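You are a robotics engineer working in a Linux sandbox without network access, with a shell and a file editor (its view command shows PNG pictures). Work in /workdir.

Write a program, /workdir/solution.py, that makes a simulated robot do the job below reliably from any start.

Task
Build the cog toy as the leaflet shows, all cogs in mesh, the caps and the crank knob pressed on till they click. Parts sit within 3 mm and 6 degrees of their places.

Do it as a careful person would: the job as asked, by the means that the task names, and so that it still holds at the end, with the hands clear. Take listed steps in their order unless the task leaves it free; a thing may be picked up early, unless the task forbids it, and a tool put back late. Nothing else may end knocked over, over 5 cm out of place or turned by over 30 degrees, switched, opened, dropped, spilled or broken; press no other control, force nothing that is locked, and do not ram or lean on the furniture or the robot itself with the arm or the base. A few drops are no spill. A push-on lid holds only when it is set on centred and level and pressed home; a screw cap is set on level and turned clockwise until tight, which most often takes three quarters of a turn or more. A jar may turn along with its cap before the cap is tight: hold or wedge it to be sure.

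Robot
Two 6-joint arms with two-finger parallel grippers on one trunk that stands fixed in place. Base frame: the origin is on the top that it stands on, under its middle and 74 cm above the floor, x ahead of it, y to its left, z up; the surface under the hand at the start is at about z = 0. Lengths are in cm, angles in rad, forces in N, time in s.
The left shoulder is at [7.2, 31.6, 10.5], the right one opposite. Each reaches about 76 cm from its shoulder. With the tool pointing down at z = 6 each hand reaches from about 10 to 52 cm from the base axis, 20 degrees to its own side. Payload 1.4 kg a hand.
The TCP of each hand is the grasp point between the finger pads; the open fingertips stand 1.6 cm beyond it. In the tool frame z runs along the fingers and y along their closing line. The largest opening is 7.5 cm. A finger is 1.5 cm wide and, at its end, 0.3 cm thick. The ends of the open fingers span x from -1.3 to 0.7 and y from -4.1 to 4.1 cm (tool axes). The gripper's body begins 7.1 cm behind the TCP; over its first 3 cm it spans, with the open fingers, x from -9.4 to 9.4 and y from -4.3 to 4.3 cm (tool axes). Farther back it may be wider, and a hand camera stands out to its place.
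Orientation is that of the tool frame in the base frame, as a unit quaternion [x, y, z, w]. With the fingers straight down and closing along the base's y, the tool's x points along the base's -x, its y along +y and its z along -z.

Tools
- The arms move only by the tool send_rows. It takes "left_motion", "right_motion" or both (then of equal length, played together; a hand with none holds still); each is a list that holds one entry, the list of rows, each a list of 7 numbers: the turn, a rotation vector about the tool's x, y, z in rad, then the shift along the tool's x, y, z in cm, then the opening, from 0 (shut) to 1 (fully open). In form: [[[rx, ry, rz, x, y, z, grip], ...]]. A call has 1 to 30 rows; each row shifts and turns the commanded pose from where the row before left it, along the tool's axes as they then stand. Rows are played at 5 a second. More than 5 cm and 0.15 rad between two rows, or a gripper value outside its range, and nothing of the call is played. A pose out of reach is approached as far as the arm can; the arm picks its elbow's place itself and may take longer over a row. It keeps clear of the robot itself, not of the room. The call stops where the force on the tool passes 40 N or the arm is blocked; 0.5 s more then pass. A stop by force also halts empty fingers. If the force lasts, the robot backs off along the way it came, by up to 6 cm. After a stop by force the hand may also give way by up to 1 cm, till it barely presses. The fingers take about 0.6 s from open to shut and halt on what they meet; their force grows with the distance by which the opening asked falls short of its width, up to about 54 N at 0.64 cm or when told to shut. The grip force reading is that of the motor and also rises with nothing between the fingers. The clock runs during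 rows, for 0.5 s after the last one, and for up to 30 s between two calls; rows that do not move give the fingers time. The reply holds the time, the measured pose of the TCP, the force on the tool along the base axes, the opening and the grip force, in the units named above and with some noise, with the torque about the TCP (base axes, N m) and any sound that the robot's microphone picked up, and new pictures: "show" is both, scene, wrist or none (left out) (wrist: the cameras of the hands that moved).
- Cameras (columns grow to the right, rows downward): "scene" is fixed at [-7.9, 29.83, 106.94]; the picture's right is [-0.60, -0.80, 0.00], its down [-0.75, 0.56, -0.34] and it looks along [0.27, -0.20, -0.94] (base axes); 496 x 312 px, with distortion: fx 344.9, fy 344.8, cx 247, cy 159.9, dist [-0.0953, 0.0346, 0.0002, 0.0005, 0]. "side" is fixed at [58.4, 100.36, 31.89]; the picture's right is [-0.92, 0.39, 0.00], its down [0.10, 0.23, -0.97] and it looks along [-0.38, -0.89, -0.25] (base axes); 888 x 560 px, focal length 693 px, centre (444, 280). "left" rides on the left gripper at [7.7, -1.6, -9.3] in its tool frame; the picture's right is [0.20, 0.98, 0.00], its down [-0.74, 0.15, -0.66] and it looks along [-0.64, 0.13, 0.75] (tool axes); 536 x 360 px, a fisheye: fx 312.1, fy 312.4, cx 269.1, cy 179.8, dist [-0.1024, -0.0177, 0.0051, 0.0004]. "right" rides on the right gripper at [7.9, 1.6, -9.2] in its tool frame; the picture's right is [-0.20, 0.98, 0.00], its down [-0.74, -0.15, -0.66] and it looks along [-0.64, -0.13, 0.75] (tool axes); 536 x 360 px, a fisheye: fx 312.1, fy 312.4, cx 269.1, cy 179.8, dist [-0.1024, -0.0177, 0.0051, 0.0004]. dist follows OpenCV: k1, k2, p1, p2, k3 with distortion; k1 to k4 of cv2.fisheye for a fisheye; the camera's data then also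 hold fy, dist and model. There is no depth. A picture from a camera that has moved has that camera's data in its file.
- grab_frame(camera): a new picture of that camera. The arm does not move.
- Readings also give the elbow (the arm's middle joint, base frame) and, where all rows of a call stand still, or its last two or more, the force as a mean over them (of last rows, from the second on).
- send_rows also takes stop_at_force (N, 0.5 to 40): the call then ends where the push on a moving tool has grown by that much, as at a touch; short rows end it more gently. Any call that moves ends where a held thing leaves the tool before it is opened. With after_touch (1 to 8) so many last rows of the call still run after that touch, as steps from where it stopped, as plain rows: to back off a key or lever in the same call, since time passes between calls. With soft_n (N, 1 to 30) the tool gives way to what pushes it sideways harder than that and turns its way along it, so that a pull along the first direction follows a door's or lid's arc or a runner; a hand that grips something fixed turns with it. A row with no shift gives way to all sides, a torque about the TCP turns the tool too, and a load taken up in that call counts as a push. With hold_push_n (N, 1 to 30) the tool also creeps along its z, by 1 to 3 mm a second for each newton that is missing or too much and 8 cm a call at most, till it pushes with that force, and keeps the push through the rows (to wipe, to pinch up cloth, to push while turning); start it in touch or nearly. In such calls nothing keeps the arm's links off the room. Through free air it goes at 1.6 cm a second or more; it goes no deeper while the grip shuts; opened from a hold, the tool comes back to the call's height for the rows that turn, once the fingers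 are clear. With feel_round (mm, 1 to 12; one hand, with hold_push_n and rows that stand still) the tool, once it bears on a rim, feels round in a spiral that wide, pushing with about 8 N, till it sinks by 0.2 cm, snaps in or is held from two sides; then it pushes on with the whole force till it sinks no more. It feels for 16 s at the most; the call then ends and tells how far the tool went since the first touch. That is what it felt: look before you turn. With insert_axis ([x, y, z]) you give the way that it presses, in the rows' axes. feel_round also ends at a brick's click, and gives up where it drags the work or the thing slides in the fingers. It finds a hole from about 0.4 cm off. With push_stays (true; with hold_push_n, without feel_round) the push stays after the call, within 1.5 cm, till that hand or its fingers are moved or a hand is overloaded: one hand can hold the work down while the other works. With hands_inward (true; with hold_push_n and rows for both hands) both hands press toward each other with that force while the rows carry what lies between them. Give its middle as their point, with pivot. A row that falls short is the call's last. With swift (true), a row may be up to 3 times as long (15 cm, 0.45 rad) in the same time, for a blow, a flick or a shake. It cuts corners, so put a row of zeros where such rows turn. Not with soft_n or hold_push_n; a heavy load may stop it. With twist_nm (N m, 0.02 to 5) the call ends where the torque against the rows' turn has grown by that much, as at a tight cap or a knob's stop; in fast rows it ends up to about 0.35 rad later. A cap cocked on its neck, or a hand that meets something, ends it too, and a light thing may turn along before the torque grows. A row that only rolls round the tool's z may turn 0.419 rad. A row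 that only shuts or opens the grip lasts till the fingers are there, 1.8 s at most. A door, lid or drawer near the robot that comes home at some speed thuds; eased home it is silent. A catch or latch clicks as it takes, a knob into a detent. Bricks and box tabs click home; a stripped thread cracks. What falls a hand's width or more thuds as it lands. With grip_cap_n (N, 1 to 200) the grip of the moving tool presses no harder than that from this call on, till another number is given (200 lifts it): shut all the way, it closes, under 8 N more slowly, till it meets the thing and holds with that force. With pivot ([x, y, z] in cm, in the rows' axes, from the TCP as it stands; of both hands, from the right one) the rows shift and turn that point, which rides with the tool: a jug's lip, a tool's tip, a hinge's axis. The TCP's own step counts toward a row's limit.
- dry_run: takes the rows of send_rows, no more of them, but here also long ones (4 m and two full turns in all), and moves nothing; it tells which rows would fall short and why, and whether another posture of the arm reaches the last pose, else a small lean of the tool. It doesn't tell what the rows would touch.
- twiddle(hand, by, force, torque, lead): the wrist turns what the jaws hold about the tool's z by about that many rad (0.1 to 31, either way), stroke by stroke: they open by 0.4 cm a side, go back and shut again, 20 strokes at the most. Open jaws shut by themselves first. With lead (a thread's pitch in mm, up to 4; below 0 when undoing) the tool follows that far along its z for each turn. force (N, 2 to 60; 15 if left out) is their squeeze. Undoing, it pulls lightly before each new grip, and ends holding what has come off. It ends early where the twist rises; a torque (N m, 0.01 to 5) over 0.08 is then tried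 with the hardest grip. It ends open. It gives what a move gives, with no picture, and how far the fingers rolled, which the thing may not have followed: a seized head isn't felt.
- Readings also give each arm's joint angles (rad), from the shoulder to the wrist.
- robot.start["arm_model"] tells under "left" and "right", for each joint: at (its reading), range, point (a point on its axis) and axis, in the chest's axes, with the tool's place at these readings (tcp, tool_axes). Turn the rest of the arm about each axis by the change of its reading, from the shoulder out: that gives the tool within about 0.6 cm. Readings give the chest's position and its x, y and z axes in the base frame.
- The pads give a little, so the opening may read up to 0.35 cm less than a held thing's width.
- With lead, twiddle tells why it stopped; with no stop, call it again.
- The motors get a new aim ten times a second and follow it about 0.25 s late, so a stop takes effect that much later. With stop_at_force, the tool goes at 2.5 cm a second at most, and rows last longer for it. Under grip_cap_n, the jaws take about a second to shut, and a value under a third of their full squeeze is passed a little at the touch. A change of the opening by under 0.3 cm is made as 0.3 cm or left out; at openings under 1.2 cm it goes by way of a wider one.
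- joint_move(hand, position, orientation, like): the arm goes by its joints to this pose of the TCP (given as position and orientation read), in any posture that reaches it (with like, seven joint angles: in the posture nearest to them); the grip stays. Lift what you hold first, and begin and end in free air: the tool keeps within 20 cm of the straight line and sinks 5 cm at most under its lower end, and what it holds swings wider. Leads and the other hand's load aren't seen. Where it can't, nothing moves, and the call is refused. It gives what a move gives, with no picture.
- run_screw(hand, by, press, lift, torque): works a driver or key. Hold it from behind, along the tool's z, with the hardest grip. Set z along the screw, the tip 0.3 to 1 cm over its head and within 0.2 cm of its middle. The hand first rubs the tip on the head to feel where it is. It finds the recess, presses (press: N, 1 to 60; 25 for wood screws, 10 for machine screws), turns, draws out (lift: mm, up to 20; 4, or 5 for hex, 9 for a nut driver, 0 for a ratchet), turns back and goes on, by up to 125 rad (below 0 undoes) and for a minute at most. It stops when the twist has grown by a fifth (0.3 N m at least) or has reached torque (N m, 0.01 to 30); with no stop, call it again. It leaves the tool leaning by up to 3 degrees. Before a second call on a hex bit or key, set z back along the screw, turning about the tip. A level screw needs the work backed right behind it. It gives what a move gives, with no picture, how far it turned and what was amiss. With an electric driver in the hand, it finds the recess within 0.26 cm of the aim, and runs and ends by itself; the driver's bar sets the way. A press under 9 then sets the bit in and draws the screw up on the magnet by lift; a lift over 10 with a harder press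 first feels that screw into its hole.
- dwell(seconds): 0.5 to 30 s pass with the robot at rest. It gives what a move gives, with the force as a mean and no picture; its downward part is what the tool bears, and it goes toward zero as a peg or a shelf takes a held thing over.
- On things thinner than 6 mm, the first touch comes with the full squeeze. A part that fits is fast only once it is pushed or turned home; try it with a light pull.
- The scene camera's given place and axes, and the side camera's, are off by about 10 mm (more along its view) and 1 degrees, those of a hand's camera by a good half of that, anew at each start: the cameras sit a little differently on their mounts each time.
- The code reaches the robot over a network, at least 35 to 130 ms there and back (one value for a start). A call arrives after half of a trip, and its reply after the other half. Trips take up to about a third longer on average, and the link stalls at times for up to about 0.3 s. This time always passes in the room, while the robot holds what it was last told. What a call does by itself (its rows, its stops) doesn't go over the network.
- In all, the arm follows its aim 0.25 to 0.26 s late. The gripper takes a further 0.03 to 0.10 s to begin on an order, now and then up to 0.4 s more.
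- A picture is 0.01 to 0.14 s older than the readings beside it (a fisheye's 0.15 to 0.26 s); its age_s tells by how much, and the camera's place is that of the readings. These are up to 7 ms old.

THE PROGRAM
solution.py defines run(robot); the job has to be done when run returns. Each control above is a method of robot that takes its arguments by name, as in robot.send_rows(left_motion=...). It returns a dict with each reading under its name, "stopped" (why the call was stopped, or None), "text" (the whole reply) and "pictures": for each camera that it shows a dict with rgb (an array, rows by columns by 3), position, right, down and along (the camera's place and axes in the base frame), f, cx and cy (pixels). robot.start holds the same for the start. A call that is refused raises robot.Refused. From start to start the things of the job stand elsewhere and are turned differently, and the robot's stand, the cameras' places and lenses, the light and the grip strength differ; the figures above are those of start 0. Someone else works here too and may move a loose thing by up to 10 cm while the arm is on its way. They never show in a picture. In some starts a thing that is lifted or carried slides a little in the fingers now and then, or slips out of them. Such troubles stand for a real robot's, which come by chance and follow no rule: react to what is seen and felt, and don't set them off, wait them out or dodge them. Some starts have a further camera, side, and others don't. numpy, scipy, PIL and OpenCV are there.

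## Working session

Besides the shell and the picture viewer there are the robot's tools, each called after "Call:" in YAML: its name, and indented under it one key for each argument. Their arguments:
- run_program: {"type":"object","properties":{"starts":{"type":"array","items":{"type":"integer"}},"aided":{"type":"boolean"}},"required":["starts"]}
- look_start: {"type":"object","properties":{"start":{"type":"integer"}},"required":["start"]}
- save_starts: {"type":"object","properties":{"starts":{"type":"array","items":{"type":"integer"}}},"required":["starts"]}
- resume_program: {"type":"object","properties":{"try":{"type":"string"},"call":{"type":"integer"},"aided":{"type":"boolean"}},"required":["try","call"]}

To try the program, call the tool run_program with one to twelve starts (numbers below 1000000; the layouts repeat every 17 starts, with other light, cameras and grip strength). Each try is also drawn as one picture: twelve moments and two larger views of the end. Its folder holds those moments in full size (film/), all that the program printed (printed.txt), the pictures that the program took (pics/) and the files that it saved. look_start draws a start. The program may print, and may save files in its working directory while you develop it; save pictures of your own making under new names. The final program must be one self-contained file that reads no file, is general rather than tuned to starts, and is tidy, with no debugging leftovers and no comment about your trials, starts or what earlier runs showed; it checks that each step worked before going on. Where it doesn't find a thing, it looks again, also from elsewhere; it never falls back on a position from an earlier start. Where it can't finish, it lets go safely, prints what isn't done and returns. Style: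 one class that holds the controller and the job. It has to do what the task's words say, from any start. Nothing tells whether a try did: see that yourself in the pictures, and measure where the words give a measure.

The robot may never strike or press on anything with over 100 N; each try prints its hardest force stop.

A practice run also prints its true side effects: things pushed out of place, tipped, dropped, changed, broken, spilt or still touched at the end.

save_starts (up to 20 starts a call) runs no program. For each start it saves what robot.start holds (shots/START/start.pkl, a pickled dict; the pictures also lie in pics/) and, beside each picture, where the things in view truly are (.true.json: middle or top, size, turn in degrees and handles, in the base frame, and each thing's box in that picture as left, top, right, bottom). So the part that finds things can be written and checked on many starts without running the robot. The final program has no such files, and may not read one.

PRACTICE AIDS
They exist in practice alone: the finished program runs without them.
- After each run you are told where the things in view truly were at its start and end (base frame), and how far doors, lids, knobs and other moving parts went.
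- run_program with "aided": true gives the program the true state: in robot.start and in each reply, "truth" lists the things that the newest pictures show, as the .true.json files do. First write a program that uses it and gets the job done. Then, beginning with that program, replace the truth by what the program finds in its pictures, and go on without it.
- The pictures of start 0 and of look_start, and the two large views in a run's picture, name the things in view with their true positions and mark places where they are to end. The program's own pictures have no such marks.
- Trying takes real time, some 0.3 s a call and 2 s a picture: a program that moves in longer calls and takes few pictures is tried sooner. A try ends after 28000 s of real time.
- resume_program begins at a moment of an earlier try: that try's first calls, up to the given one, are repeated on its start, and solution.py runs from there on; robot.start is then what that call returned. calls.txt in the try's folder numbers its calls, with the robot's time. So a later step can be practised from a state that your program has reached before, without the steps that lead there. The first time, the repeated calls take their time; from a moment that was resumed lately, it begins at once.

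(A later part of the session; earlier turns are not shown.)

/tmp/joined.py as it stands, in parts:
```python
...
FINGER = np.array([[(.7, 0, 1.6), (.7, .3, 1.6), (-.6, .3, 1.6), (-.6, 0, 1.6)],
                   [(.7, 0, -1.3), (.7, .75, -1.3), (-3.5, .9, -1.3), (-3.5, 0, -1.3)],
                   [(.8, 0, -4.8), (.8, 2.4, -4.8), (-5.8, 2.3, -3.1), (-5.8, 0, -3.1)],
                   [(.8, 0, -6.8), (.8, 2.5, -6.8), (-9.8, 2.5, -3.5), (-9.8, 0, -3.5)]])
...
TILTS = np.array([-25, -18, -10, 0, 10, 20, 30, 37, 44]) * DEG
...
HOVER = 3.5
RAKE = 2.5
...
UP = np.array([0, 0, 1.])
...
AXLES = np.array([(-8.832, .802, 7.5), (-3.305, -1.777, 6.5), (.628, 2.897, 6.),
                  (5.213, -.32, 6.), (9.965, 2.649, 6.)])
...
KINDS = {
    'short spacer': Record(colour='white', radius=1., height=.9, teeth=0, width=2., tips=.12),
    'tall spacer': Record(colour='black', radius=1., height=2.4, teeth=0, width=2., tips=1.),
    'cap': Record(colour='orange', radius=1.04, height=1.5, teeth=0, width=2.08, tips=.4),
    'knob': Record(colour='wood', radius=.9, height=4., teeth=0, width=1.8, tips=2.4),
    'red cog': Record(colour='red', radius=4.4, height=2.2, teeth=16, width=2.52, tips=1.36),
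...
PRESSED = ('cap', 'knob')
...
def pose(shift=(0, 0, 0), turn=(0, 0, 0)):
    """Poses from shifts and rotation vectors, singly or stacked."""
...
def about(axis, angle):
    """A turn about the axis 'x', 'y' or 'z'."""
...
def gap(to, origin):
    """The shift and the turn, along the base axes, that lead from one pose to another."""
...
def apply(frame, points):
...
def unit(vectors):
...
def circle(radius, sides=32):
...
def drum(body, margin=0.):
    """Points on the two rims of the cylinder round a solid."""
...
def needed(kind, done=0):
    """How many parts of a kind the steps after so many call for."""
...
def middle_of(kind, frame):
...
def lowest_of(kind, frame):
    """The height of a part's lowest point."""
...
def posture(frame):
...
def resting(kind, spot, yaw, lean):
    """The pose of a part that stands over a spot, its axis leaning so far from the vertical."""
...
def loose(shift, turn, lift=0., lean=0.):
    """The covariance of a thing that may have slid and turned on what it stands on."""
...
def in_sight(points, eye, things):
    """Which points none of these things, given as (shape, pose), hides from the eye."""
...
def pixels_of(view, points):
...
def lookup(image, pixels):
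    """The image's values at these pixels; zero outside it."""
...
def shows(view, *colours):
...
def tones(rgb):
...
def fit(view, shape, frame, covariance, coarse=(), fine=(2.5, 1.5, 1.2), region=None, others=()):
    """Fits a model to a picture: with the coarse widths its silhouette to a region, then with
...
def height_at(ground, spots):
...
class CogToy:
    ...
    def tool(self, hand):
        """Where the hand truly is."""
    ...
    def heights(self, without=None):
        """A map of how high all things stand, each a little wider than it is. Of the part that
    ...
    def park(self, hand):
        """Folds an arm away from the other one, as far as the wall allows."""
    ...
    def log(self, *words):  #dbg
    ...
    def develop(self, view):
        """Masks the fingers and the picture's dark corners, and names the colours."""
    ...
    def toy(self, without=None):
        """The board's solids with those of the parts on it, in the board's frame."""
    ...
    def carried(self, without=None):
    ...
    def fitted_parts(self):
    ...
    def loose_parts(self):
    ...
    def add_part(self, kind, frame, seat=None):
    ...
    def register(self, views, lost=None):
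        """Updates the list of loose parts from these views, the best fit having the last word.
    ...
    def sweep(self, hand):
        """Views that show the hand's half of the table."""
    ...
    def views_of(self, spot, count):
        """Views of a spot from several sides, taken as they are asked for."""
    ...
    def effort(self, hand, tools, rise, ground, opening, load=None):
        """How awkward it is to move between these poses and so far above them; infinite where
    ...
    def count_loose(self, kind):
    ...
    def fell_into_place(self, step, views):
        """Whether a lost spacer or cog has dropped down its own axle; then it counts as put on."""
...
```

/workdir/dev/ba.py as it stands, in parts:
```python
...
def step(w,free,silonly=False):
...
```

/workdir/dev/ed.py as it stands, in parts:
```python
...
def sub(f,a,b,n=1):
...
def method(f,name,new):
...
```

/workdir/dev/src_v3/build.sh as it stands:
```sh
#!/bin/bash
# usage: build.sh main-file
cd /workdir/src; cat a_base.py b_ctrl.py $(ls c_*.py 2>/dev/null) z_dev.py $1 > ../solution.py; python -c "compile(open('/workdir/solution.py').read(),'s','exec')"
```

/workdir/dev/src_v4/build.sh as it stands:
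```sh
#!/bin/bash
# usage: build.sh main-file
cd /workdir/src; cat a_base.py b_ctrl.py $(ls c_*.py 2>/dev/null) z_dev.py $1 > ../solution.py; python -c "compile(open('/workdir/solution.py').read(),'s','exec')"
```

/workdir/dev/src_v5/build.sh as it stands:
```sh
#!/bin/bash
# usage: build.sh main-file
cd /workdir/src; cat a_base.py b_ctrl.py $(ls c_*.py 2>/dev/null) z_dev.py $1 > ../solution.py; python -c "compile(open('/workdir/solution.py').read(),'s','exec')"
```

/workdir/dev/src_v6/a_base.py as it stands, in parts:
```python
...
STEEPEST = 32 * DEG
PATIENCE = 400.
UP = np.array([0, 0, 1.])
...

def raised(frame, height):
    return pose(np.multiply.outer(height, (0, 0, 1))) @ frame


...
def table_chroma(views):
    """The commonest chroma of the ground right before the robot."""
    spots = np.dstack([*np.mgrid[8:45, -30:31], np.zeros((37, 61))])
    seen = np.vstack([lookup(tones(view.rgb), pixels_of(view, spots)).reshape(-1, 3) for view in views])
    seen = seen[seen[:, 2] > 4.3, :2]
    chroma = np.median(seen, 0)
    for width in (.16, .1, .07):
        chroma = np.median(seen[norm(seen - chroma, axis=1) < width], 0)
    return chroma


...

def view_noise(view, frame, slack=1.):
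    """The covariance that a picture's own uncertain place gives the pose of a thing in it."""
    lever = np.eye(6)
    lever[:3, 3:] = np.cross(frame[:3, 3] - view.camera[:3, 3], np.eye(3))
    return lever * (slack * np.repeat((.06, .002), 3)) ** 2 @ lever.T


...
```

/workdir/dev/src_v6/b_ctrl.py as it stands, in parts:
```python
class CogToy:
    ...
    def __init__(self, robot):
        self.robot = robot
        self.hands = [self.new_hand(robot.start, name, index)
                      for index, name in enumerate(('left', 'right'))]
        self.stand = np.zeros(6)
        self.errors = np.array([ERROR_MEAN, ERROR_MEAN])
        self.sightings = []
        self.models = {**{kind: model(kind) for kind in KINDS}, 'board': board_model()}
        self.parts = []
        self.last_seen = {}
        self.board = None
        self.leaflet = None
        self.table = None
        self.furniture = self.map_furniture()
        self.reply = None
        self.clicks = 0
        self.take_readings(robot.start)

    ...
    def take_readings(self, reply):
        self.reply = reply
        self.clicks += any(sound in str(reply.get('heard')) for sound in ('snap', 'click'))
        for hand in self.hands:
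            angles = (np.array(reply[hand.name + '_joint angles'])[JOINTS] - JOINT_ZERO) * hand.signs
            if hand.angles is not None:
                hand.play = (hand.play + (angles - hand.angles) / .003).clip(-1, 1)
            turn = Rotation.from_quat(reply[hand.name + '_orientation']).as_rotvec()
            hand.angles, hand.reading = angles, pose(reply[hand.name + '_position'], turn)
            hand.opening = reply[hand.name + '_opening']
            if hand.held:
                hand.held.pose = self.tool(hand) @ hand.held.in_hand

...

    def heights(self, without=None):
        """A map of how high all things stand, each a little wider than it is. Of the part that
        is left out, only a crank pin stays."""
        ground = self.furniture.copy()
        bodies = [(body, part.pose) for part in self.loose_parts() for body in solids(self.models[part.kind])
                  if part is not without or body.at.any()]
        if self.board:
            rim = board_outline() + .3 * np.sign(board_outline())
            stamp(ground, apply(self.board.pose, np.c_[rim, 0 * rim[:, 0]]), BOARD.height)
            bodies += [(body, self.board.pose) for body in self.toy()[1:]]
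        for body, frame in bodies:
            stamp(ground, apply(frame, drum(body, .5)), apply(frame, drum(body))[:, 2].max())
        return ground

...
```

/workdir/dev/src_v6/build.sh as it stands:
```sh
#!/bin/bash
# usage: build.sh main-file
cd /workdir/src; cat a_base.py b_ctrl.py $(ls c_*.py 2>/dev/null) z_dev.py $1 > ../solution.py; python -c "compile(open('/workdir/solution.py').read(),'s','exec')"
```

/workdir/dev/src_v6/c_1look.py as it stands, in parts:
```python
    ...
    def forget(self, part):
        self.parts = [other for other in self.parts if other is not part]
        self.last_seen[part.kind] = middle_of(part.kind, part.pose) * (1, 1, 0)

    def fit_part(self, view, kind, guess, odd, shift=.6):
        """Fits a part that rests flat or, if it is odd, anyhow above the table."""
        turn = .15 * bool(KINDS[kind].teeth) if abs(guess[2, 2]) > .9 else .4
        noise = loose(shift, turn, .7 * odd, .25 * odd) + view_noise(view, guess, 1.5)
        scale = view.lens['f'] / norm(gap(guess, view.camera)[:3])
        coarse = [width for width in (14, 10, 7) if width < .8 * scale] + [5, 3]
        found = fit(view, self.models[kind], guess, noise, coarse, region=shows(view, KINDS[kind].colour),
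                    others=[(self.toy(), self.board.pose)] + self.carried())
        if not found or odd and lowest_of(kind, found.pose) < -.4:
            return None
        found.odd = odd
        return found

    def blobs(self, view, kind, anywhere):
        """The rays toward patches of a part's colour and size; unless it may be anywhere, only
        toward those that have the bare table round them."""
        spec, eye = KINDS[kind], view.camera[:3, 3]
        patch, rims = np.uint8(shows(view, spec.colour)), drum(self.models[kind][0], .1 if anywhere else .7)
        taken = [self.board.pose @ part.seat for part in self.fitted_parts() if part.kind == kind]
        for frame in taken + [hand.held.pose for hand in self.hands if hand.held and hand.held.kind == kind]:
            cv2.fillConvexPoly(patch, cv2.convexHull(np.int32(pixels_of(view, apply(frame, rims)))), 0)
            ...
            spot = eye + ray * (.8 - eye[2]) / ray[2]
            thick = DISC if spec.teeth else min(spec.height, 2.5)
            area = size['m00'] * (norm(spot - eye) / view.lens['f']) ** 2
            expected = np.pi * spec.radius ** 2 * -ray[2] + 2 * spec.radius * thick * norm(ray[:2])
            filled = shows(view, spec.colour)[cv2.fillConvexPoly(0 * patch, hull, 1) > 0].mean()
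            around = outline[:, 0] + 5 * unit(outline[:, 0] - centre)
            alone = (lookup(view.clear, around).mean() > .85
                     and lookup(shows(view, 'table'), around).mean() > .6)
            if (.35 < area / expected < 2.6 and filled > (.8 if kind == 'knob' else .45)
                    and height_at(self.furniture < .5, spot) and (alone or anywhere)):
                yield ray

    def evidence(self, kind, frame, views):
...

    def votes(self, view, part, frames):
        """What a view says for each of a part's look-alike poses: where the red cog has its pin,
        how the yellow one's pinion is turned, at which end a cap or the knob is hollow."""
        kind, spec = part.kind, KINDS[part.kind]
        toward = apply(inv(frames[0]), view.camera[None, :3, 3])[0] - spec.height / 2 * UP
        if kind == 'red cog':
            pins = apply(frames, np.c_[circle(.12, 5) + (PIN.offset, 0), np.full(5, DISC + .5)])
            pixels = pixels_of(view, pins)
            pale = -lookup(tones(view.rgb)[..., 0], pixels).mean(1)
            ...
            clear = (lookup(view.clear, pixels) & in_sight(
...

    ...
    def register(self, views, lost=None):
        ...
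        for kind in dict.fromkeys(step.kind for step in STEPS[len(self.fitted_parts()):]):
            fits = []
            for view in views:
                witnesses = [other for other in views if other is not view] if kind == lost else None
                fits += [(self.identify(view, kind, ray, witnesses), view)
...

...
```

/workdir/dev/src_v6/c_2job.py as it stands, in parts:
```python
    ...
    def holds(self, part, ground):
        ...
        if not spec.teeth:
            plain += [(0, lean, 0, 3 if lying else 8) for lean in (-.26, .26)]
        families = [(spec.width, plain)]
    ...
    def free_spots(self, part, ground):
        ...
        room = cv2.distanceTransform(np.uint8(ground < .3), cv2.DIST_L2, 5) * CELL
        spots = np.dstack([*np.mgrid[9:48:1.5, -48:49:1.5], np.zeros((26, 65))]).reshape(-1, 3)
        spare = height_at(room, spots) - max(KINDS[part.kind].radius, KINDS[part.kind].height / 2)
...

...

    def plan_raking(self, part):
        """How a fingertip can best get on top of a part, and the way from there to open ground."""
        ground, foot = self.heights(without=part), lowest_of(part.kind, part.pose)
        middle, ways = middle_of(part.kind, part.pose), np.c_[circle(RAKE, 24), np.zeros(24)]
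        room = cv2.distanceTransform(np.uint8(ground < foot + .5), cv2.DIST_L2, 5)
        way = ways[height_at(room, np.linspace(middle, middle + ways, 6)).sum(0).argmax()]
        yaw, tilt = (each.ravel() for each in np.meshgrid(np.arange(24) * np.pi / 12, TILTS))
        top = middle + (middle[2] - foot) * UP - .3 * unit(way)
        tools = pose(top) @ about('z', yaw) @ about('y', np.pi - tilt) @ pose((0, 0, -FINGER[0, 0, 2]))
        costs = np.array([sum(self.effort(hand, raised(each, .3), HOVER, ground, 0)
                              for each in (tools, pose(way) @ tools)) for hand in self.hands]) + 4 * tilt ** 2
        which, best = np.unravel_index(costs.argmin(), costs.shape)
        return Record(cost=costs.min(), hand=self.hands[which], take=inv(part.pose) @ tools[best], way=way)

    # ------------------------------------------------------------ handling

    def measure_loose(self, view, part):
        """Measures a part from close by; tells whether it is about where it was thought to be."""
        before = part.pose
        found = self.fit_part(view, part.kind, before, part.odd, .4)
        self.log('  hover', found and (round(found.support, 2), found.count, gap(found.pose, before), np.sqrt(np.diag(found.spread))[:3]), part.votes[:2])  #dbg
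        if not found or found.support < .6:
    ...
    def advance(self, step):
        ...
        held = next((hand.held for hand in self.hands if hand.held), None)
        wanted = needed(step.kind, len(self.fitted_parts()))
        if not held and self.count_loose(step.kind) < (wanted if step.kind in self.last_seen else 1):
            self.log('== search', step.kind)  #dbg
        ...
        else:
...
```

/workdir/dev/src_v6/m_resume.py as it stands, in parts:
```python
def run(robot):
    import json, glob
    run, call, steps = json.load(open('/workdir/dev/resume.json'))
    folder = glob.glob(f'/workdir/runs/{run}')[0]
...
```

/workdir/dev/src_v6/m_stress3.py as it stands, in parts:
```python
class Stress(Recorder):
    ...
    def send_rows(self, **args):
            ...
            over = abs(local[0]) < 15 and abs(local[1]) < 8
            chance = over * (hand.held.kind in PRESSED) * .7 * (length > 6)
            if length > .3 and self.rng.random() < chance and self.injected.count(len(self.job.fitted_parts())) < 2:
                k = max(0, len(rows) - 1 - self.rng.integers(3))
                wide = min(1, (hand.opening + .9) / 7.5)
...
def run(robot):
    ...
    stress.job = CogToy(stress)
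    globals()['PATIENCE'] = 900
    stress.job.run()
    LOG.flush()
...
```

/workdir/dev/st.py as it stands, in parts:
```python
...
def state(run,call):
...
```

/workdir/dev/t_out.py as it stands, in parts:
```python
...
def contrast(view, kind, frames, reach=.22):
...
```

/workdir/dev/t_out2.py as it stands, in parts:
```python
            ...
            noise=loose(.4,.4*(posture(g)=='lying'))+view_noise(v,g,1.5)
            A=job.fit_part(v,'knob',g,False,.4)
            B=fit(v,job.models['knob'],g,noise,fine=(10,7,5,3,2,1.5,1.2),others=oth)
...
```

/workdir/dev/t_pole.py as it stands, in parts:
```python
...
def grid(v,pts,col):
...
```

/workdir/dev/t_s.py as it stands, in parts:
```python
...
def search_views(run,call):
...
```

```bash
cd /workdir/dev; python - <<'E'
import sys;sys.path.insert(0,'/workdir/dev')
from ed import *
sub(A,"PATIENCE = 400.","PATIENCE = 900.")
sub(A,'''def view_noise(view, frame, slack=1.):''','''def contrast(view, kind, frames, reach):
    """How plainly a view shows the outline of a round part at each of these poses."""
    spec, axis, middle = KINDS[kind], frames[:, None, :3, 2], middle_of(kind, frames)[:, None]
    ray = unit(middle - view.camera[:3, 3])
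    side = unit(np.cross(axis, ray))
    flanks = product((0, np.pi), np.linspace(-.8, .8, 5))
    ends = [(end * angle, end) for end in (-1, 1) for angle in (1.1, np.pi / 2, 2)]
    angle, along = np.array([*flanks, *ends]).T[..., None]
    out = np.cos(angle) * side + np.sin(angle) * np.cross(ray, side)
    points = middle + along * spec.height / 2 * axis + spec.radius * unit(np.cross(axis, np.cross(out, axis)))
    inner, outer = (pixels_of(view, points + step * out) for step in (-reach, reach))
    change = norm(lookup(view.rgb, inner) - lookup(view.rgb, outer), axis=-1) / 30
    return (lookup(shows(view, spec.colour), inner) * lookup(view.clear, outer) * change.clip(0, 1)).mean(1)


def view_noise(view, frame, slack=1.):''')
sub(A,'''def raised(frame, height):''','''def grid(xs, ys):
    """Spots on the ground at all pairs of these coordinates."""
    return np.stack(np.meshgrid(xs, ys, 0., indexing='ij'), -1).reshape(-1, 3)


def raised(frame, height):''')
sub(A,'''    spots = np.dstack([*np.mgrid[8:45, -30:31], np.zeros((37, 61))])
    seen = np.vstack([lookup(tones(view.rgb), pixels_of(view, spots)).reshape(-1, 3) for view in views])''',
'''    spots = grid(np.arange(8, 45), np.arange(-30, 31))
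    seen = np.vstack([lookup(tones(view.rgb), pixels_of(view, spots)) for view in views])''')
sub(J,"np.dstack([*np.mgrid[9:48:1.5, -48:49:1.5], np.zeros((26, 65))]).reshape(-1, 3)","grid(np.arange(9, 48, 1.5), np.arange(-48, 49, 1.5))")
sub(B,"        self.last_seen = {}\n","        self.lost = []\n        self.searches = 0\n")
sub(B,"def heights(self, without=None):","def heights(self, without=None, margin=.5):")
sub(B,"drum(body, .5)), apply","drum(body, margin)), apply")
sub(L,"        self.last_seen[part.kind] = middle_of(part.kind, part.pose) * (1, 1, 0)\n","        self.lost.append(part)\n")
method(L,'fit_part','''
    def fit_part(self, view, kind, guess, odd, shift=.6):
        """Fits a part that rests flat or, if it is odd, anyhow above the table. Its colour leads
        there, except for the knob on the board, which is of the same wood."""
        turn = .15 * bool(KINDS[kind].teeth) if abs(guess[2, 2]) > .9 else .4
        noise = loose(shift, turn, .7 * odd, .25 * odd) + view_noise(view, guess, 1.5)
        scale = view.lens['f'] / norm(gap(guess, view.camera)[:3])
        coarse = [width for width in (14, 10, 7) if width < .8 * scale] + [5, 3]
        if kind == 'knob' and lowest_of(kind, guess) > 1:
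            middle, steps = middle_of(kind, guess), np.linspace(-2, 2, 11)
            near = (pose(middle + shift * grid(steps, steps))[:, None] @ about('z', steps[::2] / 10)
                    @ pose(-middle) @ guess).reshape(-1, 4, 4)
            guess, coarse = near[contrast(view, kind, near, .12).argmax()], ()
        found = fit(view, self.models[kind], guess, noise, coarse, region=shows(view, KINDS[kind].colour),
                    others=[(self.toy(), self.board.pose)] + self.carried())
        if not found or odd and lowest_of(kind, found.pose) < -.4:
            return None
        found.odd = odd
        return found
''')
sub(L,'''            if (.35 < area / expected < 2.6 and filled > (.8 if kind == 'knob' else .45)
                    and height_at(self.furniture < .5, spot) and (alone or anywhere)):
                yield ray
''','''            if not (.35 < area / expected < 2.6 and height_at(self.furniture < .5, spot) and (alone or anywhere)):
                continue
            if (filled > .8 and in_sight(spot[None], eye, [(self.toy(), self.board.pose)])[0]
                    if kind == 'knob' else filled > .45):
                yield ray
''')
sub(L,'''    def votes(self, view, part, frames):''','''    def trace_knob(self, views):
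        """Fits of the knob, each with its view, where all views have its outline on or by the board."""
        spots = apply(self.board.pose, grid(np.arange(-18, 18, .3), np.arange(-12, 12, .3)))
        spots[:, 2] = height_at(self.heights(), spots)
        ways = [resting('knob', spots, yaw, lean)
                for yaw, lean in [(0, 0), *product(np.arange(16) * np.pi / 16, [np.pi / 2])]]
        scores = np.array([norm([contrast(view, 'knob', frames, .22) for view in views], axis=0)
                           for frames in ways]) / np.sqrt(len(views))
        way, spot = np.unravel_index(scores.argmax(), scores.shape)
        fits = [(self.fit_part(view, 'knob', ways[way][spot], False, .15), view) for view in views]
        fits = [(found, view) for found, view in fits if found]
        support = sum(found.support * found.count for found, _ in fits) / sum((found.count for found, _ in fits), 5)
        self.log('  trace', middle_of('knob', ways[way][spot]), way, scores.max(), support)  #dbg
        for found, _ in fits:
            found.score = found.support - 5 / found.count
        return [each for each in fits if each[0].support > .7 and scores.max() + support > 1.45]

    def votes(self, view, part, frames):''')
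sub(L,'''            fits = []
            for view in views:
                witnesses''','''            fits = self.trace_knob(views) if kind == lost == 'knob' and len(views) > 2 else []
            for view in views:
                witnesses''')
method(J,'search','''
    def lookouts(self, lost, everywhere):
        """Sets of views, taken as they are asked for: of where these parts were last seen, of the
        board if that is near and, if need be, of the whole table."""
        board = self.board.pose[:3, 3]
        for part in lost:
            spot = middle_of(part.kind, part.pose) * (1, 1, 0)
            views = list(self.views_of(spot, 3))
            yield views
            if norm(spot - board) < 20:
                yield views + list(self.views_of(board, 4))
        if everywhere:
            for hand in sorted(self.hands, key=lambda hand: -self.tool(hand)[1, 3] * hand.side):
                self.park(self.hands[1 - hand.index])
                yield [self.develop(view) for view in self.sweep(hand)]
            yield list(self.views_of(board, 5))

    def search(self, step):
        """Looks for a part of a step's kind till one turns up. As a find may be a mistake, every
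        third search goes on to the end."""
        lost = sorted((part for part in self.lost if part.kind == step.kind), key=lambda part: -part.looks)
        self.lost = [part for part in self.lost if part.kind != step.kind]
        self.searches += 1
        known = self.count_loose(step.kind)
        for views in filter(None, self.lookouts(lost[:2], not known)):
            if self.fell_into_place(step, views):
                return
            self.register(views, step.kind)
            if self.count_loose(step.kind) > known and self.searches % 3:
                return
        if not self.count_loose(step.kind):
            raise RuntimeError(f'no {step.kind} is in sight')
''')
sub(J,'''        wanted = needed(step.kind, len(self.fitted_parts()))
        if not held and self.count_loose(step.kind) < (wanted if step.kind in self.last_seen else 1):''',
'''        missed = any(part.kind == step.kind for part in self.lost)
        wanted = needed(step.kind, len(self.fitted_parts())) if missed else 1
        if not held and self.count_loose(step.kind) < wanted:''')
sub(J,'''            for hand in self.hands:
                hand.tried = []
''','''            self.searches = 0
            for hand in self.hands:
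                hand.tried = []
''')
sub(J,'''            plain += [(0, lean, 0, 3 if lying else 8) for lean in (-.26, .26)]''',
'''            lean = .26 if lying or spec.height > 1 else .15
            plain += [(0, side * lean, 0, 3 if lying else 8) for side in (-1, 1)]''')
method(J,'plan_raking','''
    def plan_raking(self, part):
        """How a fingertip can best get on top of a part, and the way from there to open ground.
        If it must, it leans and takes the part at the end that stands out."""
        ground, foot = self.heights(part, .2), lowest_of(part.kind, part.pose)
        middle, ways = middle_of(part.kind, part.pose), np.c_[circle(RAKE, 24), np.zeros(24)]
        room = cv2.distanceTransform(np.uint8(ground < foot + .5), cv2.DIST_L2, 5)
        way = ways[height_at(room, np.linspace(middle, middle + ways, 6)).sum(0).argmax()]
        axis = part.pose[:3, 2]
        outward = axis * (axis @ unit(way)) if posture(part.pose) == 'lying' else unit(way)
        yaw, tilt, lean, out = (each.ravel() for each in np.meshgrid(
            np.arange(24) * np.pi / 12, TILTS, (-.4, 0, .4), (0, .4, .8)))
        tops = middle + (middle[2] - foot) * UP - .3 * unit(way) + np.outer(out, outward)
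        tools = (pose(tops) @ about('z', yaw) @ about('x', lean) @ about('y', np.pi - tilt)
                 @ pose((0, 0, -FINGER[0, 0, 2])))
        costs = np.array([sum(self.effort(hand, raised(each, .3), HOVER, ground, 0)
                              for each in (tools, pose(way) @ tools)) for hand in self.hands])
        costs += 4 * (tilt ** 2 + lean ** 2 + out)
        which, best = np.unravel_index(costs.argmin(), costs.shape)
        return Record(cost=costs.min(), hand=self.hands[which], take=inv(part.pose) @ tools[best], way=way)
''')
E
cd /workdir; src/build.sh m_resume.py; cd dev; python - <<'E'
from t_s import *
for arg in ('029_start12:920:3','029_start12:920:7','029_start13:721:3','029_start13:734:5','030_start2004:446:3','030_start2004:377:3','030_start2004:411:3','026_start41:349:3'):
    run,call,n=arg.split(':');job,views,tr=search_views(run,int(call));views=views[:int(n)]
    job.log=lambda *w: w[0].strip()!='seen' and print('   ',*w)
    print(arg);job.register(views,'knob');print('    ->',[(middle_of(p.kind,p.pose),posture(p.pose),p.votes) for p in job.loose_parts()])
for run,call in (('029_start8',472),('029_start8',725),('029_start12',536),('029_start12',657),('029_start3',848)):
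    job=state(run,call);p=[p for p in job.loose_parts() if p.kind=='cap'][0];t=time.time();r=job.plan_raking(p)
    print(run,call,'r',norm(apply(inv(job.board.pose),middle_of('cap',p.pose)[None])[0,:2]-AXLES[0,:2]),r.cost,r.hand.name,r.way,(p.pose@r.take)[:3,2],round(time.time()-t,1))
E
```

```text
029_start12:920:3
      trace [35.31 16.17  2.88] 11 0.7891848129750811 0.64798754
    -> []
029_start12:920:7
      trace [35.31 16.17  2.88] 11 0.8387673648075615 0.7488118
      new knob [35.05 16.09  2.81] lying 0.79 False
    -> [(array([35.25, 16.17,  2.82]), 'lying', array([ 0.  , -0.66]))]
029_start13:721:3
      trace [27.08  6.32  3.98] 0 0.8061384645355 0.90435505
      new knob [27.24  6.44  3.99] upright 0.89 False
    -> [(array([27.19,  6.43,  3.98]), 'upright', array([ 0. , -1.1]))]
029_start13:734:5
      trace [27.08  6.32  3.98] 0 0.7536374098268772 0.92890894
      new knob [27.22  6.53  3.97] upright 0.94 False
    -> [(array([27.21,  6.46,  3.97]), 'upright', array([ 0. , -1.7]))]
030_start2004:446:3
      trace [ 35.7  -18.35   2.88] 9 0.6374235879343003 0.66523135
      new knob [ 25.29 -49.49   0.6 ] lying 1.0 False
    -> [(array([ 25.29, -49.49,   0.6 ]), 'lying', array([0., 0.]))]
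030_start2004:377:3
      trace [ 33.78 -26.49   3.98] 0 0.6968570358621892 0.49128568
      new knob [ 39.05 -41.19   0.86] lying 0.79 False
    -> [(array([ 39.  , -41.14,   0.83]), 'lying', array([ 0.  , -0.15]))]
030_start2004:411:3
      trace [17.47  5.25  2.  ] 0 0.0 0.0
    -> []
026_start41:349:3
      trace [37.97 -8.4   2.88] 1 0.5547427047763803 0.64176947
      new knob [ 39.19 -36.09   0.87] lying 0.79 False
    -> [(array([ 39.16, -36.11,   0.82]), 'lying', array([ 0.  , -0.12]))]Traceback (most recent call last):
  File "<stdin>", line 7, in <module>
IndexError: list index out of range
```

```bash
cd /workdir/dev; python - <<'E'
import sys;sys.path.insert(0,'/workdir/dev')
from ed import *
sub(L,"near[contrast(view, kind, near, .12).argmax()], ()","near[contrast(view, kind, near, .05 + 1.5 / scale).argmax()], ()")
sub(L,'''        found = fit(view, self.models[kind], guess, noise, coarse, region=shows(view, KINDS[kind].colour),
                    others=[(self.toy(), self.board.pose)] + self.carried())''','''        found = fit(view, self.models[kind], guess, noise, coarse, (4, 2.5, 1.5, 1.2)[bool(coarse):],
                    shows(view, KINDS[kind].colour), [(self.toy(), self.board.pose)] + self.carried())''')
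E
cd /workdir; src/build.sh m_resume.py; cd dev; python - <<'E'
from t_s import *
for arg in ('029_start12:920:3','029_start12:920:7','029_start13:721:3','029_start13:734:5','030_start2004:446:3','030_start2004:377:3','026_start41:349:3','029_start0:0:0')[:-1]:
    run,call,n=arg.split(':');job,views,tr=search_views(run,int(call));views=views[:int(n)]
    job.log=lambda *w: w[0].strip()=='trace' and print(arg,*w)
    job.trace_knob(views)
for run,call,foot,mid in (('029_start8',449,(34.88,-.92,2.99),(34.13,-.82,2.99)),('029_start8',449,(34.46,-.33,1.98),None),('029_start12',543,(31.35,20.19,1.98),None),('029_start12',543,(31.12,19.65,3.01),(31.12,20.4,3.01)),('029_start3',841,(29.89,32.8,1.98),None)):
    job=state(run,call)
    f=pose(foot) if mid is None else pose(foot)@about('z',np.arctan2(mid[1]-foot[1],mid[0]-foot[0]))@about('y',np.pi/2)
    p=job.add_part('cap',f);t=time.time();r=job.plan_raking(p)
    print(run,call,'r',norm(apply(inv(job.board.pose),middle_of('cap',p.pose)[None])[0,:2]-AXLES[0,:2]),r.cost,r.hand.name,r.way,(p.pose@r.take)[:3,2],round(time.time()-t,1))
E
```

```text
029_start12:920:3   trace [35.31 16.17  2.88] 11 0.7891848129750811 0.7544044
029_start12:920:7   trace [35.31 16.17  2.88] 11 0.8387673648075615 0.81056243
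029_start13:721:3   trace [27.08  6.32  3.98] 0 0.8061384645355 0.904369
029_start13:734:5   trace [27.08  6.32  3.98] 0 0.7536374098268772 0.93357104
030_start2004:446:3   trace [ 35.7  -18.35   2.88] 9 0.6374235879343003 0.62441033
030_start2004:377:3   trace [ 33.78 -26.49   3.98] 0 0.6968570358621892 0.53385675
026_start41:349:3   trace [37.97 -8.4   2.88] 1 0.5547427047763803 0.65911055
029_start8 449 r 4.388840863509282 inf left [2.51 0.   0.  ] [-0.42 -0.35 -0.83] 0.2
029_start8 449 r 4.62222543832209 5.8776133821050855 right [ 2.43 -0.65  0.  ] [-0.26  0.43 -0.87] 0.2
029_start12 543 r 5.443755233063929 0.5648945769924616 left [ 2.43 -0.65  0.  ] [ 0.  0. -1.] 0.2
029_start12 543 r 5.141623008017354 2.4468278948533184 right [ 2.43 -0.65  0.  ] [ 0.12  0.59 -0.8 ] 0.2
029_start3 841 r 4.67671595184486 4.678035005429202 left [-0.65  2.43  0.  ] [ 0.19 -0.34 -0.92] 0.1
```

```bash
cd /workdir/dev; python - <<'E'
import sys;sys.path.insert(0,'/workdir/dev')
from ed import *
sub(J,"(-.4, 0, .4), (0, .4, .8)))","(-.4, 0, .4), (0, .4, .8, 1.1)))")
s=open('m_stress3.py').read().replace("(hand.held.kind in PRESSED) * .7","(hand.held.kind == 'knob') * .9").replace("fitted_parts())) < 2","fitted_parts())) < 3").replace("    globals()['PATIENCE'] = 900\n","    globals()['PATIENCE'] = 1200\n")
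s=s.replace("k = max(0, len(rows) - 1 - self.rng.integers(3))","k = max(0, len(rows) - 1 - self.rng.integers(4))")
open('m_stress4.py','w').write(s)
E
cd /workdir; src/build.sh m_stress4.py
```

```text
(no output)
```

Call:
run_program:
  starts: [12,13,1,4,7,10,15,16]
  aided: true

```text
start 12: the program ran to its end; ended at 1768 s after 1061 calls; force stops 0; side effects: none; picture: runs/031_start12/film.png
truly, at the start (base frame, cm): cog board middle [28.7, 16.2, 3.7], turned -90.0 degrees; red cog middle [11.9, 1.2, 1.1], turned -108.0 degrees; tall spacer middle [45.9, 16.0, 1.2], turned 140.0 degrees; yellow cog middle [18.7, 42.7, 1.4], turned 133.0 degrees; short spacer middle [37.1, 50.4, 0.5], turned 38.0 degrees; green cog middle [16.9, -23.2, 1.1], turned -107.0 degrees; short spacer middle [15.9, 10.3, 0.5], turned 64.0 degrees; blue cog middle [39.6, 41.6, 1.1], turned 11.0 degrees; short spacer middle [45.0, 30.8, 0.5], turned 61.0 degrees; purple cog middle [41.5, -22.0, 1.1], turned -97.0 degrees; short spacer middle [41.4, 10.5, 0.5], turned -70.0 degrees; axle cap middle [31.4, 45.5, 0.8], turned -75.0 degrees; axle cap middle [27.0, 61.8, 0.8], turned 2.0 degrees; axle cap middle [47.0, 8.6, 0.8], turned 74.0 degrees; axle cap middle [29.5, -24.2, 0.8], turned 158.0 degrees; axle cap middle [18.1, -11.3, 0.8], turned 87.0 degrees
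truly, at the end (base frame, cm): cog board middle [28.8, 16.2, 3.7], turned -90.0 degrees; red cog middle [29.5, 25.0, 5.5], turned -34.0 degrees; tall spacer middle [29.5, 25.0, 3.2], turned 95.0 degrees; yellow cog middle [27.0, 19.5, 4.3], turned 18.0 degrees; short spacer middle [31.6, 15.6, 2.5], turned -36.0 degrees; green cog middle [31.6, 15.6, 4.0], turned -174.0 degrees; blue cog middle [28.5, 11.0, 4.0], turned -38.0 degrees; short spacer middle [27.0, 19.5, 2.5], turned 19.0 degrees; purple cog middle [31.5, 6.3, 4.0], turned 116.0 degrees; short spacer middle [31.5, 6.4, 2.5], turned 172.0 degrees; axle cap middle [29.5, 25.0, 7.4], turned -120.0 degrees; axle cap middle [31.6, 15.6, 5.9], turned -87.0 degrees; axle cap middle [28.5, 11.0, 5.9], turned -32.0 degrees; axle cap middle [31.4, 6.3, 5.9], turned -53.0 degrees; axle cap middle [27.0, 19.5, 6.4], turned 71.0 degrees; crank knob middle [31.8, 23.5, 7.7], turned 57.0 degrees
Stopped because no knob is in sight. Not put on: knob at axle 1.
injected [15]
430 no knob is in sight; 484 no knob is in sight; 538 no knob is in sight; 592 no knob is in sight; 646 no knob is in sight; 700 no hand can take the knob; 753 no hand can take the knob; 805 no hand can take the knob; 867 no knob is in sight; 921 no knob is in sight; 943 no hand can take the knob; 1005 no knob is in sight; 1059 no knob is in sight

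start 13: the program ran to its end; ended at 1705 s after 1005 calls; force stops 0; side effects: none; picture: runs/031_start13/film.png
truly, at the start (base frame, cm): cog board middle [29.2, -0.2, 3.7], turned -7.0 degrees; red cog middle [26.0, -28.9, 1.1], turned -120.0 degrees; tall spacer middle [42.6, 22.7, 1.2], turned 13.0 degrees; yellow cog middle [21.9, 18.2, 1.4], turned -81.0 degrees; short spacer middle [44.7, 16.4, 0.5], turned -61.0 degrees; green cog middle [50.5, -37.6, 1.1], turned -39.0 degrees; short spacer middle [25.7, 32.7, 0.5], turned 21.0 degrees; blue cog middle [35.2, 33.3, 1.1], turned 115.0 degrees; short spacer middle [37.4, -27.4, 0.5], turned -146.0 degrees; purple cog middle [16.4, -15.0, 1.1], turned 90.0 degrees; short spacer middle [50.5, -28.2, 0.5], turned 20.0 degrees; axle cap middle [33.4, 18.9, 0.8], turned 91.0 degrees; axle cap middle [45.4, 43.6, 0.8], turned -4.0 degrees; axle cap middle [25.4, 37.1, 0.8], turned -85.0 degrees; axle cap middle [36.2, -35.1, 0.8], turned 26.0 degrees; axle cap middle [32.4, -13.1, 0.8], turned 118.0 degrees
truly, at the end (base frame, cm): cog board middle [29.2, -0.2, 3.7], turned -7.0 degrees; red cog middle [20.5, 1.6, 5.5], turned -15.0 degrees; tall spacer middle [20.5, 1.6, 3.2], turned -45.0 degrees; yellow cog middle [25.7, -1.6, 4.2], turned -132.0 degrees; short spacer middle [25.7, -1.6, 2.4], turned -126.0 degrees; green cog middle [30.2, 2.6, 4.0], turned 18.0 degrees; short spacer middle [30.1, 2.6, 2.5], turned -6.0 degrees; blue cog middle [34.4, -1.1, 4.0], turned -15.0 degrees; short spacer middle [34.3, -1.1, 2.4], turned -28.0 degrees; purple cog middle [39.4, 1.3, 4.0], turned 57.0 degrees; short spacer middle [39.4, 1.3, 2.5], turned 61.0 degrees; axle cap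 middle [20.5, 1.6, 7.4], turned 45.0 degrees; axle cap middle [30.1, 2.6, 5.9], turned -67.0 degrees; axle cap middle [25.7, -1.6, 6.4], turned -165.0 degrees; axle cap middle [39.4, 1.3, 5.9], turned 82.0 degrees; axle cap middle [34.3, -1.1, 5.9], turned -143.0 degrees
Stopped because the knob slipped out of the fingers. Not put on: knob at axle 1.
injected [15, 15, 15]

start 1: the program ran to its end; ended at 629 s after 393 calls; force stops 0; side effects: none; picture: runs/031_start1/film.png
truly, at the start (base frame, cm): cog board middle [26.5, -12.8, 3.7], turned -92.0 degrees; red cog middle [22.0, -36.6, 1.1], turned 11.0 degrees; tall spacer middle [9.5, 10.4, 1.2], turned -100.0 degrees; yellow cog middle [11.3, -3.6, 1.4], turned -73.0 degrees; short spacer middle [28.8, 13.9, 0.5], turned -50.0 degrees; green cog middle [32.9, -37.4, 1.1], turned -152.0 degrees; short spacer middle [42.7, -0.3, 0.5], turned -28.0 degrees; blue cog middle [33.8, 29.2, 1.1], turned 119.0 degrees; short spacer middle [41.0, -33.6, 0.5], turned 111.0 degrees; purple cog middle [53.6, -48.8, 1.1], turned -124.0 degrees; short spacer middle [49.1, -16.0, 0.5], turned 61.0 degrees; axle cap middle [48.2, 8.2, 0.8], turned -8.0 degrees; axle cap middle [42.9, 11.3, 0.8], turned 0.0 degrees; axle cap middle [47.1, 29.4, 0.8], turned -46.0 degrees; axle cap middle [32.1, -47.1, 0.8], turned 165.0 degrees; axle cap middle [54.9, -39.6, 0.8], turned 4.0 degrees
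truly, at the end (base frame, cm): cog board middle [26.5, -12.8, 3.7], turned -92.0 degrees; red cog middle [27.6, -4.1, 5.5], turned 108.0 degrees; yellow cog middle [24.9, -9.5, 4.3], turned 43.0 degrees; short spacer middle [28.9, -22.9, 2.5], turned 143.0 degrees; green cog middle [29.4, -13.6, 4.0], turned -106.0 degrees; short spacer middle [26.1, -18.0, 2.5], turned -148.0 degrees; blue cog middle [26.1, -18.0, 4.0], turned 140.0 degrees; short spacer middle [24.8, -9.5, 2.5], turned 157.0 degrees; purple cog middle [28.9, -22.8, 4.0], turned -137.0 degrees; short spacer middle [29.3, -13.5, 2.5], turned -31.0 degrees; axle cap middle [28.9, -22.8, 5.9], turned -68.0 degrees; axle cap middle [24.8, -9.5, 6.4], turned -137.0 degrees; axle cap middle [29.4, -13.5, 5.9], turned 58.0 degrees; axle cap middle [27.6, -4.0, 7.4], turned -89.0 degrees; axle cap middle [26.1, -18.0, 5.9], turned -158.0 degrees; crank knob middle [26.8, -1.5, 7.6], turned 82.0 degrees
The cog toy is built.
injected []

start 4: the program ran to its end; ended at 1848 s after 1084 calls; force stops 0; side effects: none; picture: runs/031_start4/film.png
truly, at the start (base frame, cm): cog board middle [29.9, -13.5, 3.7], turned -90.0 degrees; red cog middle [14.3, -17.0, 1.1], turned -83.0 degrees; tall spacer middle [38.7, 14.7, 1.2], turned -175.0 degrees; yellow cog middle [34.6, 29.7, 1.4], turned -29.0 degrees; short spacer middle [40.1, 10.0, 0.5], turned -73.0 degrees; green cog middle [25.0, -52.8, 1.1], turned 26.0 degrees; short spacer middle [35.7, 5.4, 0.5], turned -39.0 degrees; blue cog middle [25.5, 14.6, 1.1], turned -29.0 degrees; short spacer middle [34.7, -33.4, 0.5], turned 160.0 degrees; purple cog middle [18.8, -36.3, 1.1], turned 144.0 degrees; short spacer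 middle [53.7, -43.0, 0.5], turned 63.0 degrees; axle cap middle [44.1, 15.0, 0.8], turned -173.0 degrees; axle cap middle [18.0, -2.5, 0.8], turned -49.0 degrees; axle cap middle [17.8, 22.9, 0.8], turned -82.0 degrees; axle cap middle [34.7, -37.6, 0.8], turned 63.0 degrees; axle cap middle [46.3, -30.1, 0.8], turned 99.0 degrees
truly, at the end (base frame, cm): cog board middle [29.9, -13.5, 3.7], turned -90.0 degrees; red cog middle [30.6, -4.7, 5.5], turned 129.0 degrees; tall spacer middle [30.6, -4.7, 3.2], turned 140.0 degrees; yellow cog middle [28.1, -10.3, 4.3], turned -131.0 degrees; short spacer middle [32.6, -23.4, 2.5], turned -118.0 degrees; green cog middle [32.8, -14.1, 4.0], turned 105.0 degrees; short spacer middle [32.8, -14.1, 2.5], turned -159.0 degrees; blue cog middle [29.6, -18.6, 4.0], turned 89.0 degrees; short spacer middle [28.1, -10.2, 2.5], turned 173.0 degrees; purple cog middle [32.6, -23.5, 4.0], turned -143.0 degrees; short spacer middle [29.6, -18.7, 2.5], turned -10.0 degrees; axle cap middle [32.6, -23.4, 5.9], turned 158.0 degrees; axle cap middle [30.6, -4.7, 7.4], turned -155.0 degrees; axle cap middle [29.6, -18.7, 5.9], turned 174.0 degrees; axle cap middle [32.8, -14.1, 5.9], turned 109.0 degrees; axle cap middle [28.1, -10.2, 6.4], turned 175.0 degrees
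Stopped because no knob is in sight. Not put on: knob at axle 1.
injected [15]
477 no knob is in sight; 532 no knob is in sight; 587 no knob is in sight; 642 no knob is in sight; 697 no knob is in sight; 752 no knob is in sight; 807 no knob is in sight; 862 no knob is in sight; 917 no knob is in sight; 972 no knob is in sight; 1027 no knob is in sight; 1082 no knob is in sight

start 7: the program ran to its end; ended at 1805 s after 1026 calls; force stops 0; side effects: none; picture: runs/031_start7/film.png
truly, at the start (base frame, cm): cog board middle [26.2, -1.2, 3.7], turned -179.0 degrees; red cog middle [18.9, -23.7, 1.1], turned 62.0 degrees; tall spacer middle [15.1, 17.1, 1.2], turned -99.0 degrees; yellow cog middle [3.4, 14.7, 1.4], turned -151.0 degrees; short spacer middle [51.0, 22.3, 0.5], turned 55.0 degrees; green cog middle [59.9, -29.3, 1.1], turned 157.0 degrees; short spacer middle [36.4, 27.9, 0.5], turned -33.0 degrees; blue cog middle [31.7, 14.3, 1.1], turned 144.0 degrees; short spacer middle [44.0, -17.6, 0.5], turned 61.0 degrees; purple cog middle [24.5, -45.2, 1.1], turned 0.0 degrees; short spacer middle [29.3, -14.7, 0.5], turned -170.0 degrees; axle cap middle [44.7, -4.7, 0.8], turned 147.0 degrees; axle cap middle [41.8, 14.5, 0.8], turned 7.0 degrees; axle cap middle [46.0, 9.3, 0.8], turned -100.0 degrees; axle cap middle [49.0, -0.6, 0.8], turned -15.0 degrees; axle cap middle [34.1, -40.5, 0.8], turned -115.0 degrees
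truly, at the end (base frame, cm): cog board middle [26.1, -0.9, 3.7], turned -178.0 degrees; red cog middle [34.9, -1.4, 5.5], turned 138.0 degrees; tall spacer middle [34.9, -1.4, 3.2], turned -3.0 degrees; yellow cog middle [29.4, 1.0, 4.3], turned -147.0 degrees; short spacer middle [16.3, -3.8, 2.5], turned -78.0 degrees; green cog middle [25.5, -3.8, 4.0], turned -127.0 degrees; short spacer middle [29.3, 1.0, 2.5], turned -76.0 degrees; blue cog middle [20.9, -0.8, 4.0], turned 125.0 degrees; short spacer middle [20.9, -0.8, 2.5], turned 111.0 degrees; purple cog middle [16.3, -3.9, 4.0], turned 120.0 degrees; short spacer middle [25.5, -3.8, 2.5], turned -155.0 degrees; axle cap middle [20.9, -0.7, 5.9], turned -89.0 degrees; axle cap middle [34.9, -1.4, 7.4], turned 83.0 degrees; axle cap middle [29.3, 1.0, 6.4], turned -39.0 degrees; axle cap middle [16.3, -3.9, 5.9], turned -87.0 degrees; axle cap middle [25.6, -3.8, 5.9], turned -38.0 degrees
Stopped because no knob is in sight. Not put on: knob at axle 1.
injected [15]
386 the knob is stuck; 466 no knob is in sight; 525 no knob is in sight; 584 no knob is in sight; 789 no knob is in sight; 848 no knob is in sight; 907 no knob is in sight; 966 no knob is in sight; 1024 no knob is in sight

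start 10: the program ran to its end; ended at 512 s after 350 calls; force stops 0; side effects: none; picture: runs/031_start10/film.png
truly, at the start (base frame, cm): cog board middle [33.0, -13.5, 3.7], turned -179.0 degrees; red cog middle [41.8, -41.8, 1.1], turned 75.0 degrees; tall spacer middle [24.3, -0.9, 1.2], turned 82.0 degrees; yellow cog middle [31.2, 1.9, 1.4], turned 93.0 degrees; short spacer middle [38.1, 20.2, 0.5], turned 86.0 degrees; green cog middle [29.9, -60.3, 1.1], turned 111.0 degrees; short spacer middle [51.1, -25.2, 0.5], turned 76.0 degrees; blue cog middle [8.9, 10.4, 1.1], turned -42.0 degrees; short spacer middle [52.9, -54.5, 0.5], turned -118.0 degrees; purple cog middle [8.3, -61.6, 1.1], turned -168.0 degrees; short spacer middle [16.0, -29.6, 0.5], turned -35.0 degrees; axle cap middle [15.7, 23.6, 0.8], turned -115.0 degrees; axle cap middle [9.4, -11.3, 0.8], turned -17.0 degrees; axle cap middle [27.6, 13.6, 0.8], turned 134.0 degrees; axle cap middle [25.4, -34.8, 0.8], turned 162.0 degrees; axle cap middle [42.6, -53.1, 0.8], turned 10.0 degrees
truly, at the end (base frame, cm): cog board middle [33.0, -13.5, 3.7], turned -179.0 degrees; red cog middle [41.8, -14.1, 5.5], turned 154.0 degrees; tall spacer middle [41.8, -14.0, 3.2], turned 38.0 degrees; yellow cog middle [36.2, -11.6, 4.3], turned 46.0 degrees; short spacer middle [27.8, -13.2, 2.5], turned -20.0 degrees; green cog middle [32.4, -16.3, 4.0], turned -176.0 degrees; short spacer middle [36.3, -11.7, 2.5], turned 65.0 degrees; blue cog middle [27.8, -13.4, 4.0], turned -21.0 degrees; short spacer middle [32.4, -16.4, 2.5], turned -12.0 degrees; purple cog middle [23.1, -16.4, 4.0], turned -63.0 degrees; short spacer middle [23.2, -16.4, 2.5], turned 31.0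 degrees; axle cap middle [23.1, -16.4, 5.9], turned -71.0 degrees; axle cap middle [36.3, -11.6, 6.4], turned -107.0 degrees; axle cap middle [27.8, -13.3, 5.9], turned 147.0 degrees; axle cap middle [32.5, -16.4, 5.9], turned -154.0 degrees; axle cap middle [41.8, -14.1, 7.4], turned 72.0 degrees
The cog toy is built.
injected []

start 15: the program ran to its end; ended at 960 s after 598 calls; force stops 0; side effects: none; picture: runs/031_start15/film.png
truly, at the start (base frame, cm): cog board middle [29.9, -13.1, 3.7], turned -90.0 degrees; red cog middle [24.6, -53.1, 1.1], turned 3.0 degrees; tall spacer middle [42.6, -3.1, 1.2], turned 119.0 degrees; yellow cog middle [36.2, 12.6, 1.4], turned 12.0 degrees; short spacer middle [37.2, 4.9, 0.5], turned 76.0 degrees; green cog middle [18.9, -36.5, 1.1], turned -176.0 degrees; short spacer middle [12.0, 17.6, 0.5], turned -137.0 degrees; blue cog middle [35.5, 34.5, 1.1], turned -99.0 degrees; short spacer middle [15.7, -12.2, 0.5], turned -33.0 degrees; purple cog middle [37.5, -40.7, 1.1], turned 178.0 degrees; short spacer middle [24.2, -30.5, 0.5], turned -10.0 degrees; axle cap middle [49.8, 20.0, 0.8], turned -54.0 degrees; axle cap middle [19.6, 22.3, 0.8], turned 169.0 degrees; axle cap middle [24.0, 10.8, 0.8], turned -152.0 degrees; axle cap middle [48.4, -30.2, 0.8], turned -175.0 degrees; axle cap middle [47.2, -26.0, 0.8], turned 98.0 degrees
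truly, at the end (base frame, cm): cog board middle [29.9, -13.0, 3.7], turned -90.0 degrees; red cog middle [30.6, -4.2, 5.5], turned -20.0 degrees; tall spacer middle [30.6, -4.2, 3.2], turned 121.0 degrees; yellow cog middle [28.0, -9.7, 4.3], turned -16.0 degrees; green cog middle [32.8, -13.6, 4.0], turned -89.0 degrees; short spacer middle [32.5, -22.9, 2.5], turned -166.0 degrees; blue cog middle [29.6, -18.2, 4.0], turned 131.0 degrees; purple cog middle [32.6, -23.0, 4.0], turned -158.0 degrees; short spacer middle [32.8, -13.6, 2.5], turned 82.0 degrees; axle cap middle [32.6, -22.9, 5.9], turned -173.0 degrees; axle cap middle [29.6, -18.2, 5.9], turned 63.0 degrees; axle cap middle [32.8, -13.6, 5.9], turned -92.0 degrees; axle cap middle [28.1, -9.7, 6.4], turned -53.0 degrees; axle cap middle [30.6, -4.2, 7.4], turned 8.0 degrees; crank knob middle [33.2, -5.1, 7.6], turned 123.0 degrees; orange two-by-three brick middle [32.9, 82.2, 1.2], turned -89.0 degrees
The cog toy is built.
injected [15, 15, 15]

start 16: the program ran to its end; ended at 556 s after 370 calls; force stops 0; side effects: none; picture: runs/031_start16/film.png
truly, at the start (base frame, cm): cog board middle [20.0, 4.6, 3.7], turned -88.0 degrees; red cog middle [14.0, -18.8, 1.1], turned 16.0 degrees; tall spacer middle [33.5, 9.4, 1.2], turned -174.0 degrees; yellow cog middle [36.5, 20.1, 1.4], turned 98.0 degrees; short spacer middle [41.5, 7.4, 0.5], turned 55.0 degrees; green cog middle [26.0, -35.9, 1.1], turned -109.0 degrees; short spacer middle [45.0, 49.6, 0.5], turned -153.0 degrees; blue cog middle [29.2, 47.7, 1.1], turned 39.0 degrees; short spacer middle [27.3, -14.4, 0.5], turned 35.0 degrees; purple cog middle [46.0, -31.5, 1.1], turned -4.0 degrees;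 short spacer middle [35.3, -23.0, 0.5], turned 155.0 degrees; axle cap middle [22.5, 33.5, 0.8], turned -53.0 degrees; axle cap middle [36.1, 34.0, 0.8], turned -71.0 degrees; axle cap middle [42.2, 2.4, 0.8], turned -27.0 degrees; axle cap middle [48.2, 14.2, 0.8], turned 72.0 degrees; axle cap middle [31.6, -0.9, 0.8], turned 14.0 degrees
truly, at the end (base frame, cm): cog board middle [20.0, 4.6, 3.7], turned -88.0 degrees; red cog middle [20.5, 13.4, 5.5], turned -153.0 degrees; tall spacer middle [20.5, 13.4, 3.2], turned -174.0 degrees; yellow cog middle [18.1, 7.9, 4.3], turned 80.0 degrees; short spacer middle [22.8, 4.1, 2.5], turned 116.0 degrees; green cog middle [22.8, 4.0, 4.0], turned 30.0 degrees; short spacer middle [19.8, -0.6, 2.5], turned -170.0 degrees; blue cog middle [19.8, -0.6, 4.0], turned -115.0 degrees; short spacer middle [18.0, 7.8, 2.5], turned 157.0 degrees; purple cog middle [23.0, -5.3, 4.0], turned 69.0 degrees; short spacer middle [23.0, -5.2, 2.5], turned -175.0 degrees; axle cap middle [18.1, 7.8, 6.4], turned -142.0 degrees; axle cap middle [20.5, 13.4, 7.4], turned -114.0 degrees; axle cap middle [19.8, -0.6, 5.9], turned -118.0 degrees; axle cap middle [22.9, -5.2, 5.9], turned 88.0 degrees; axle cap middle [22.9, 4.1, 5.9], turned 74.0 degrees
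The cog toy is built.
injected []
```

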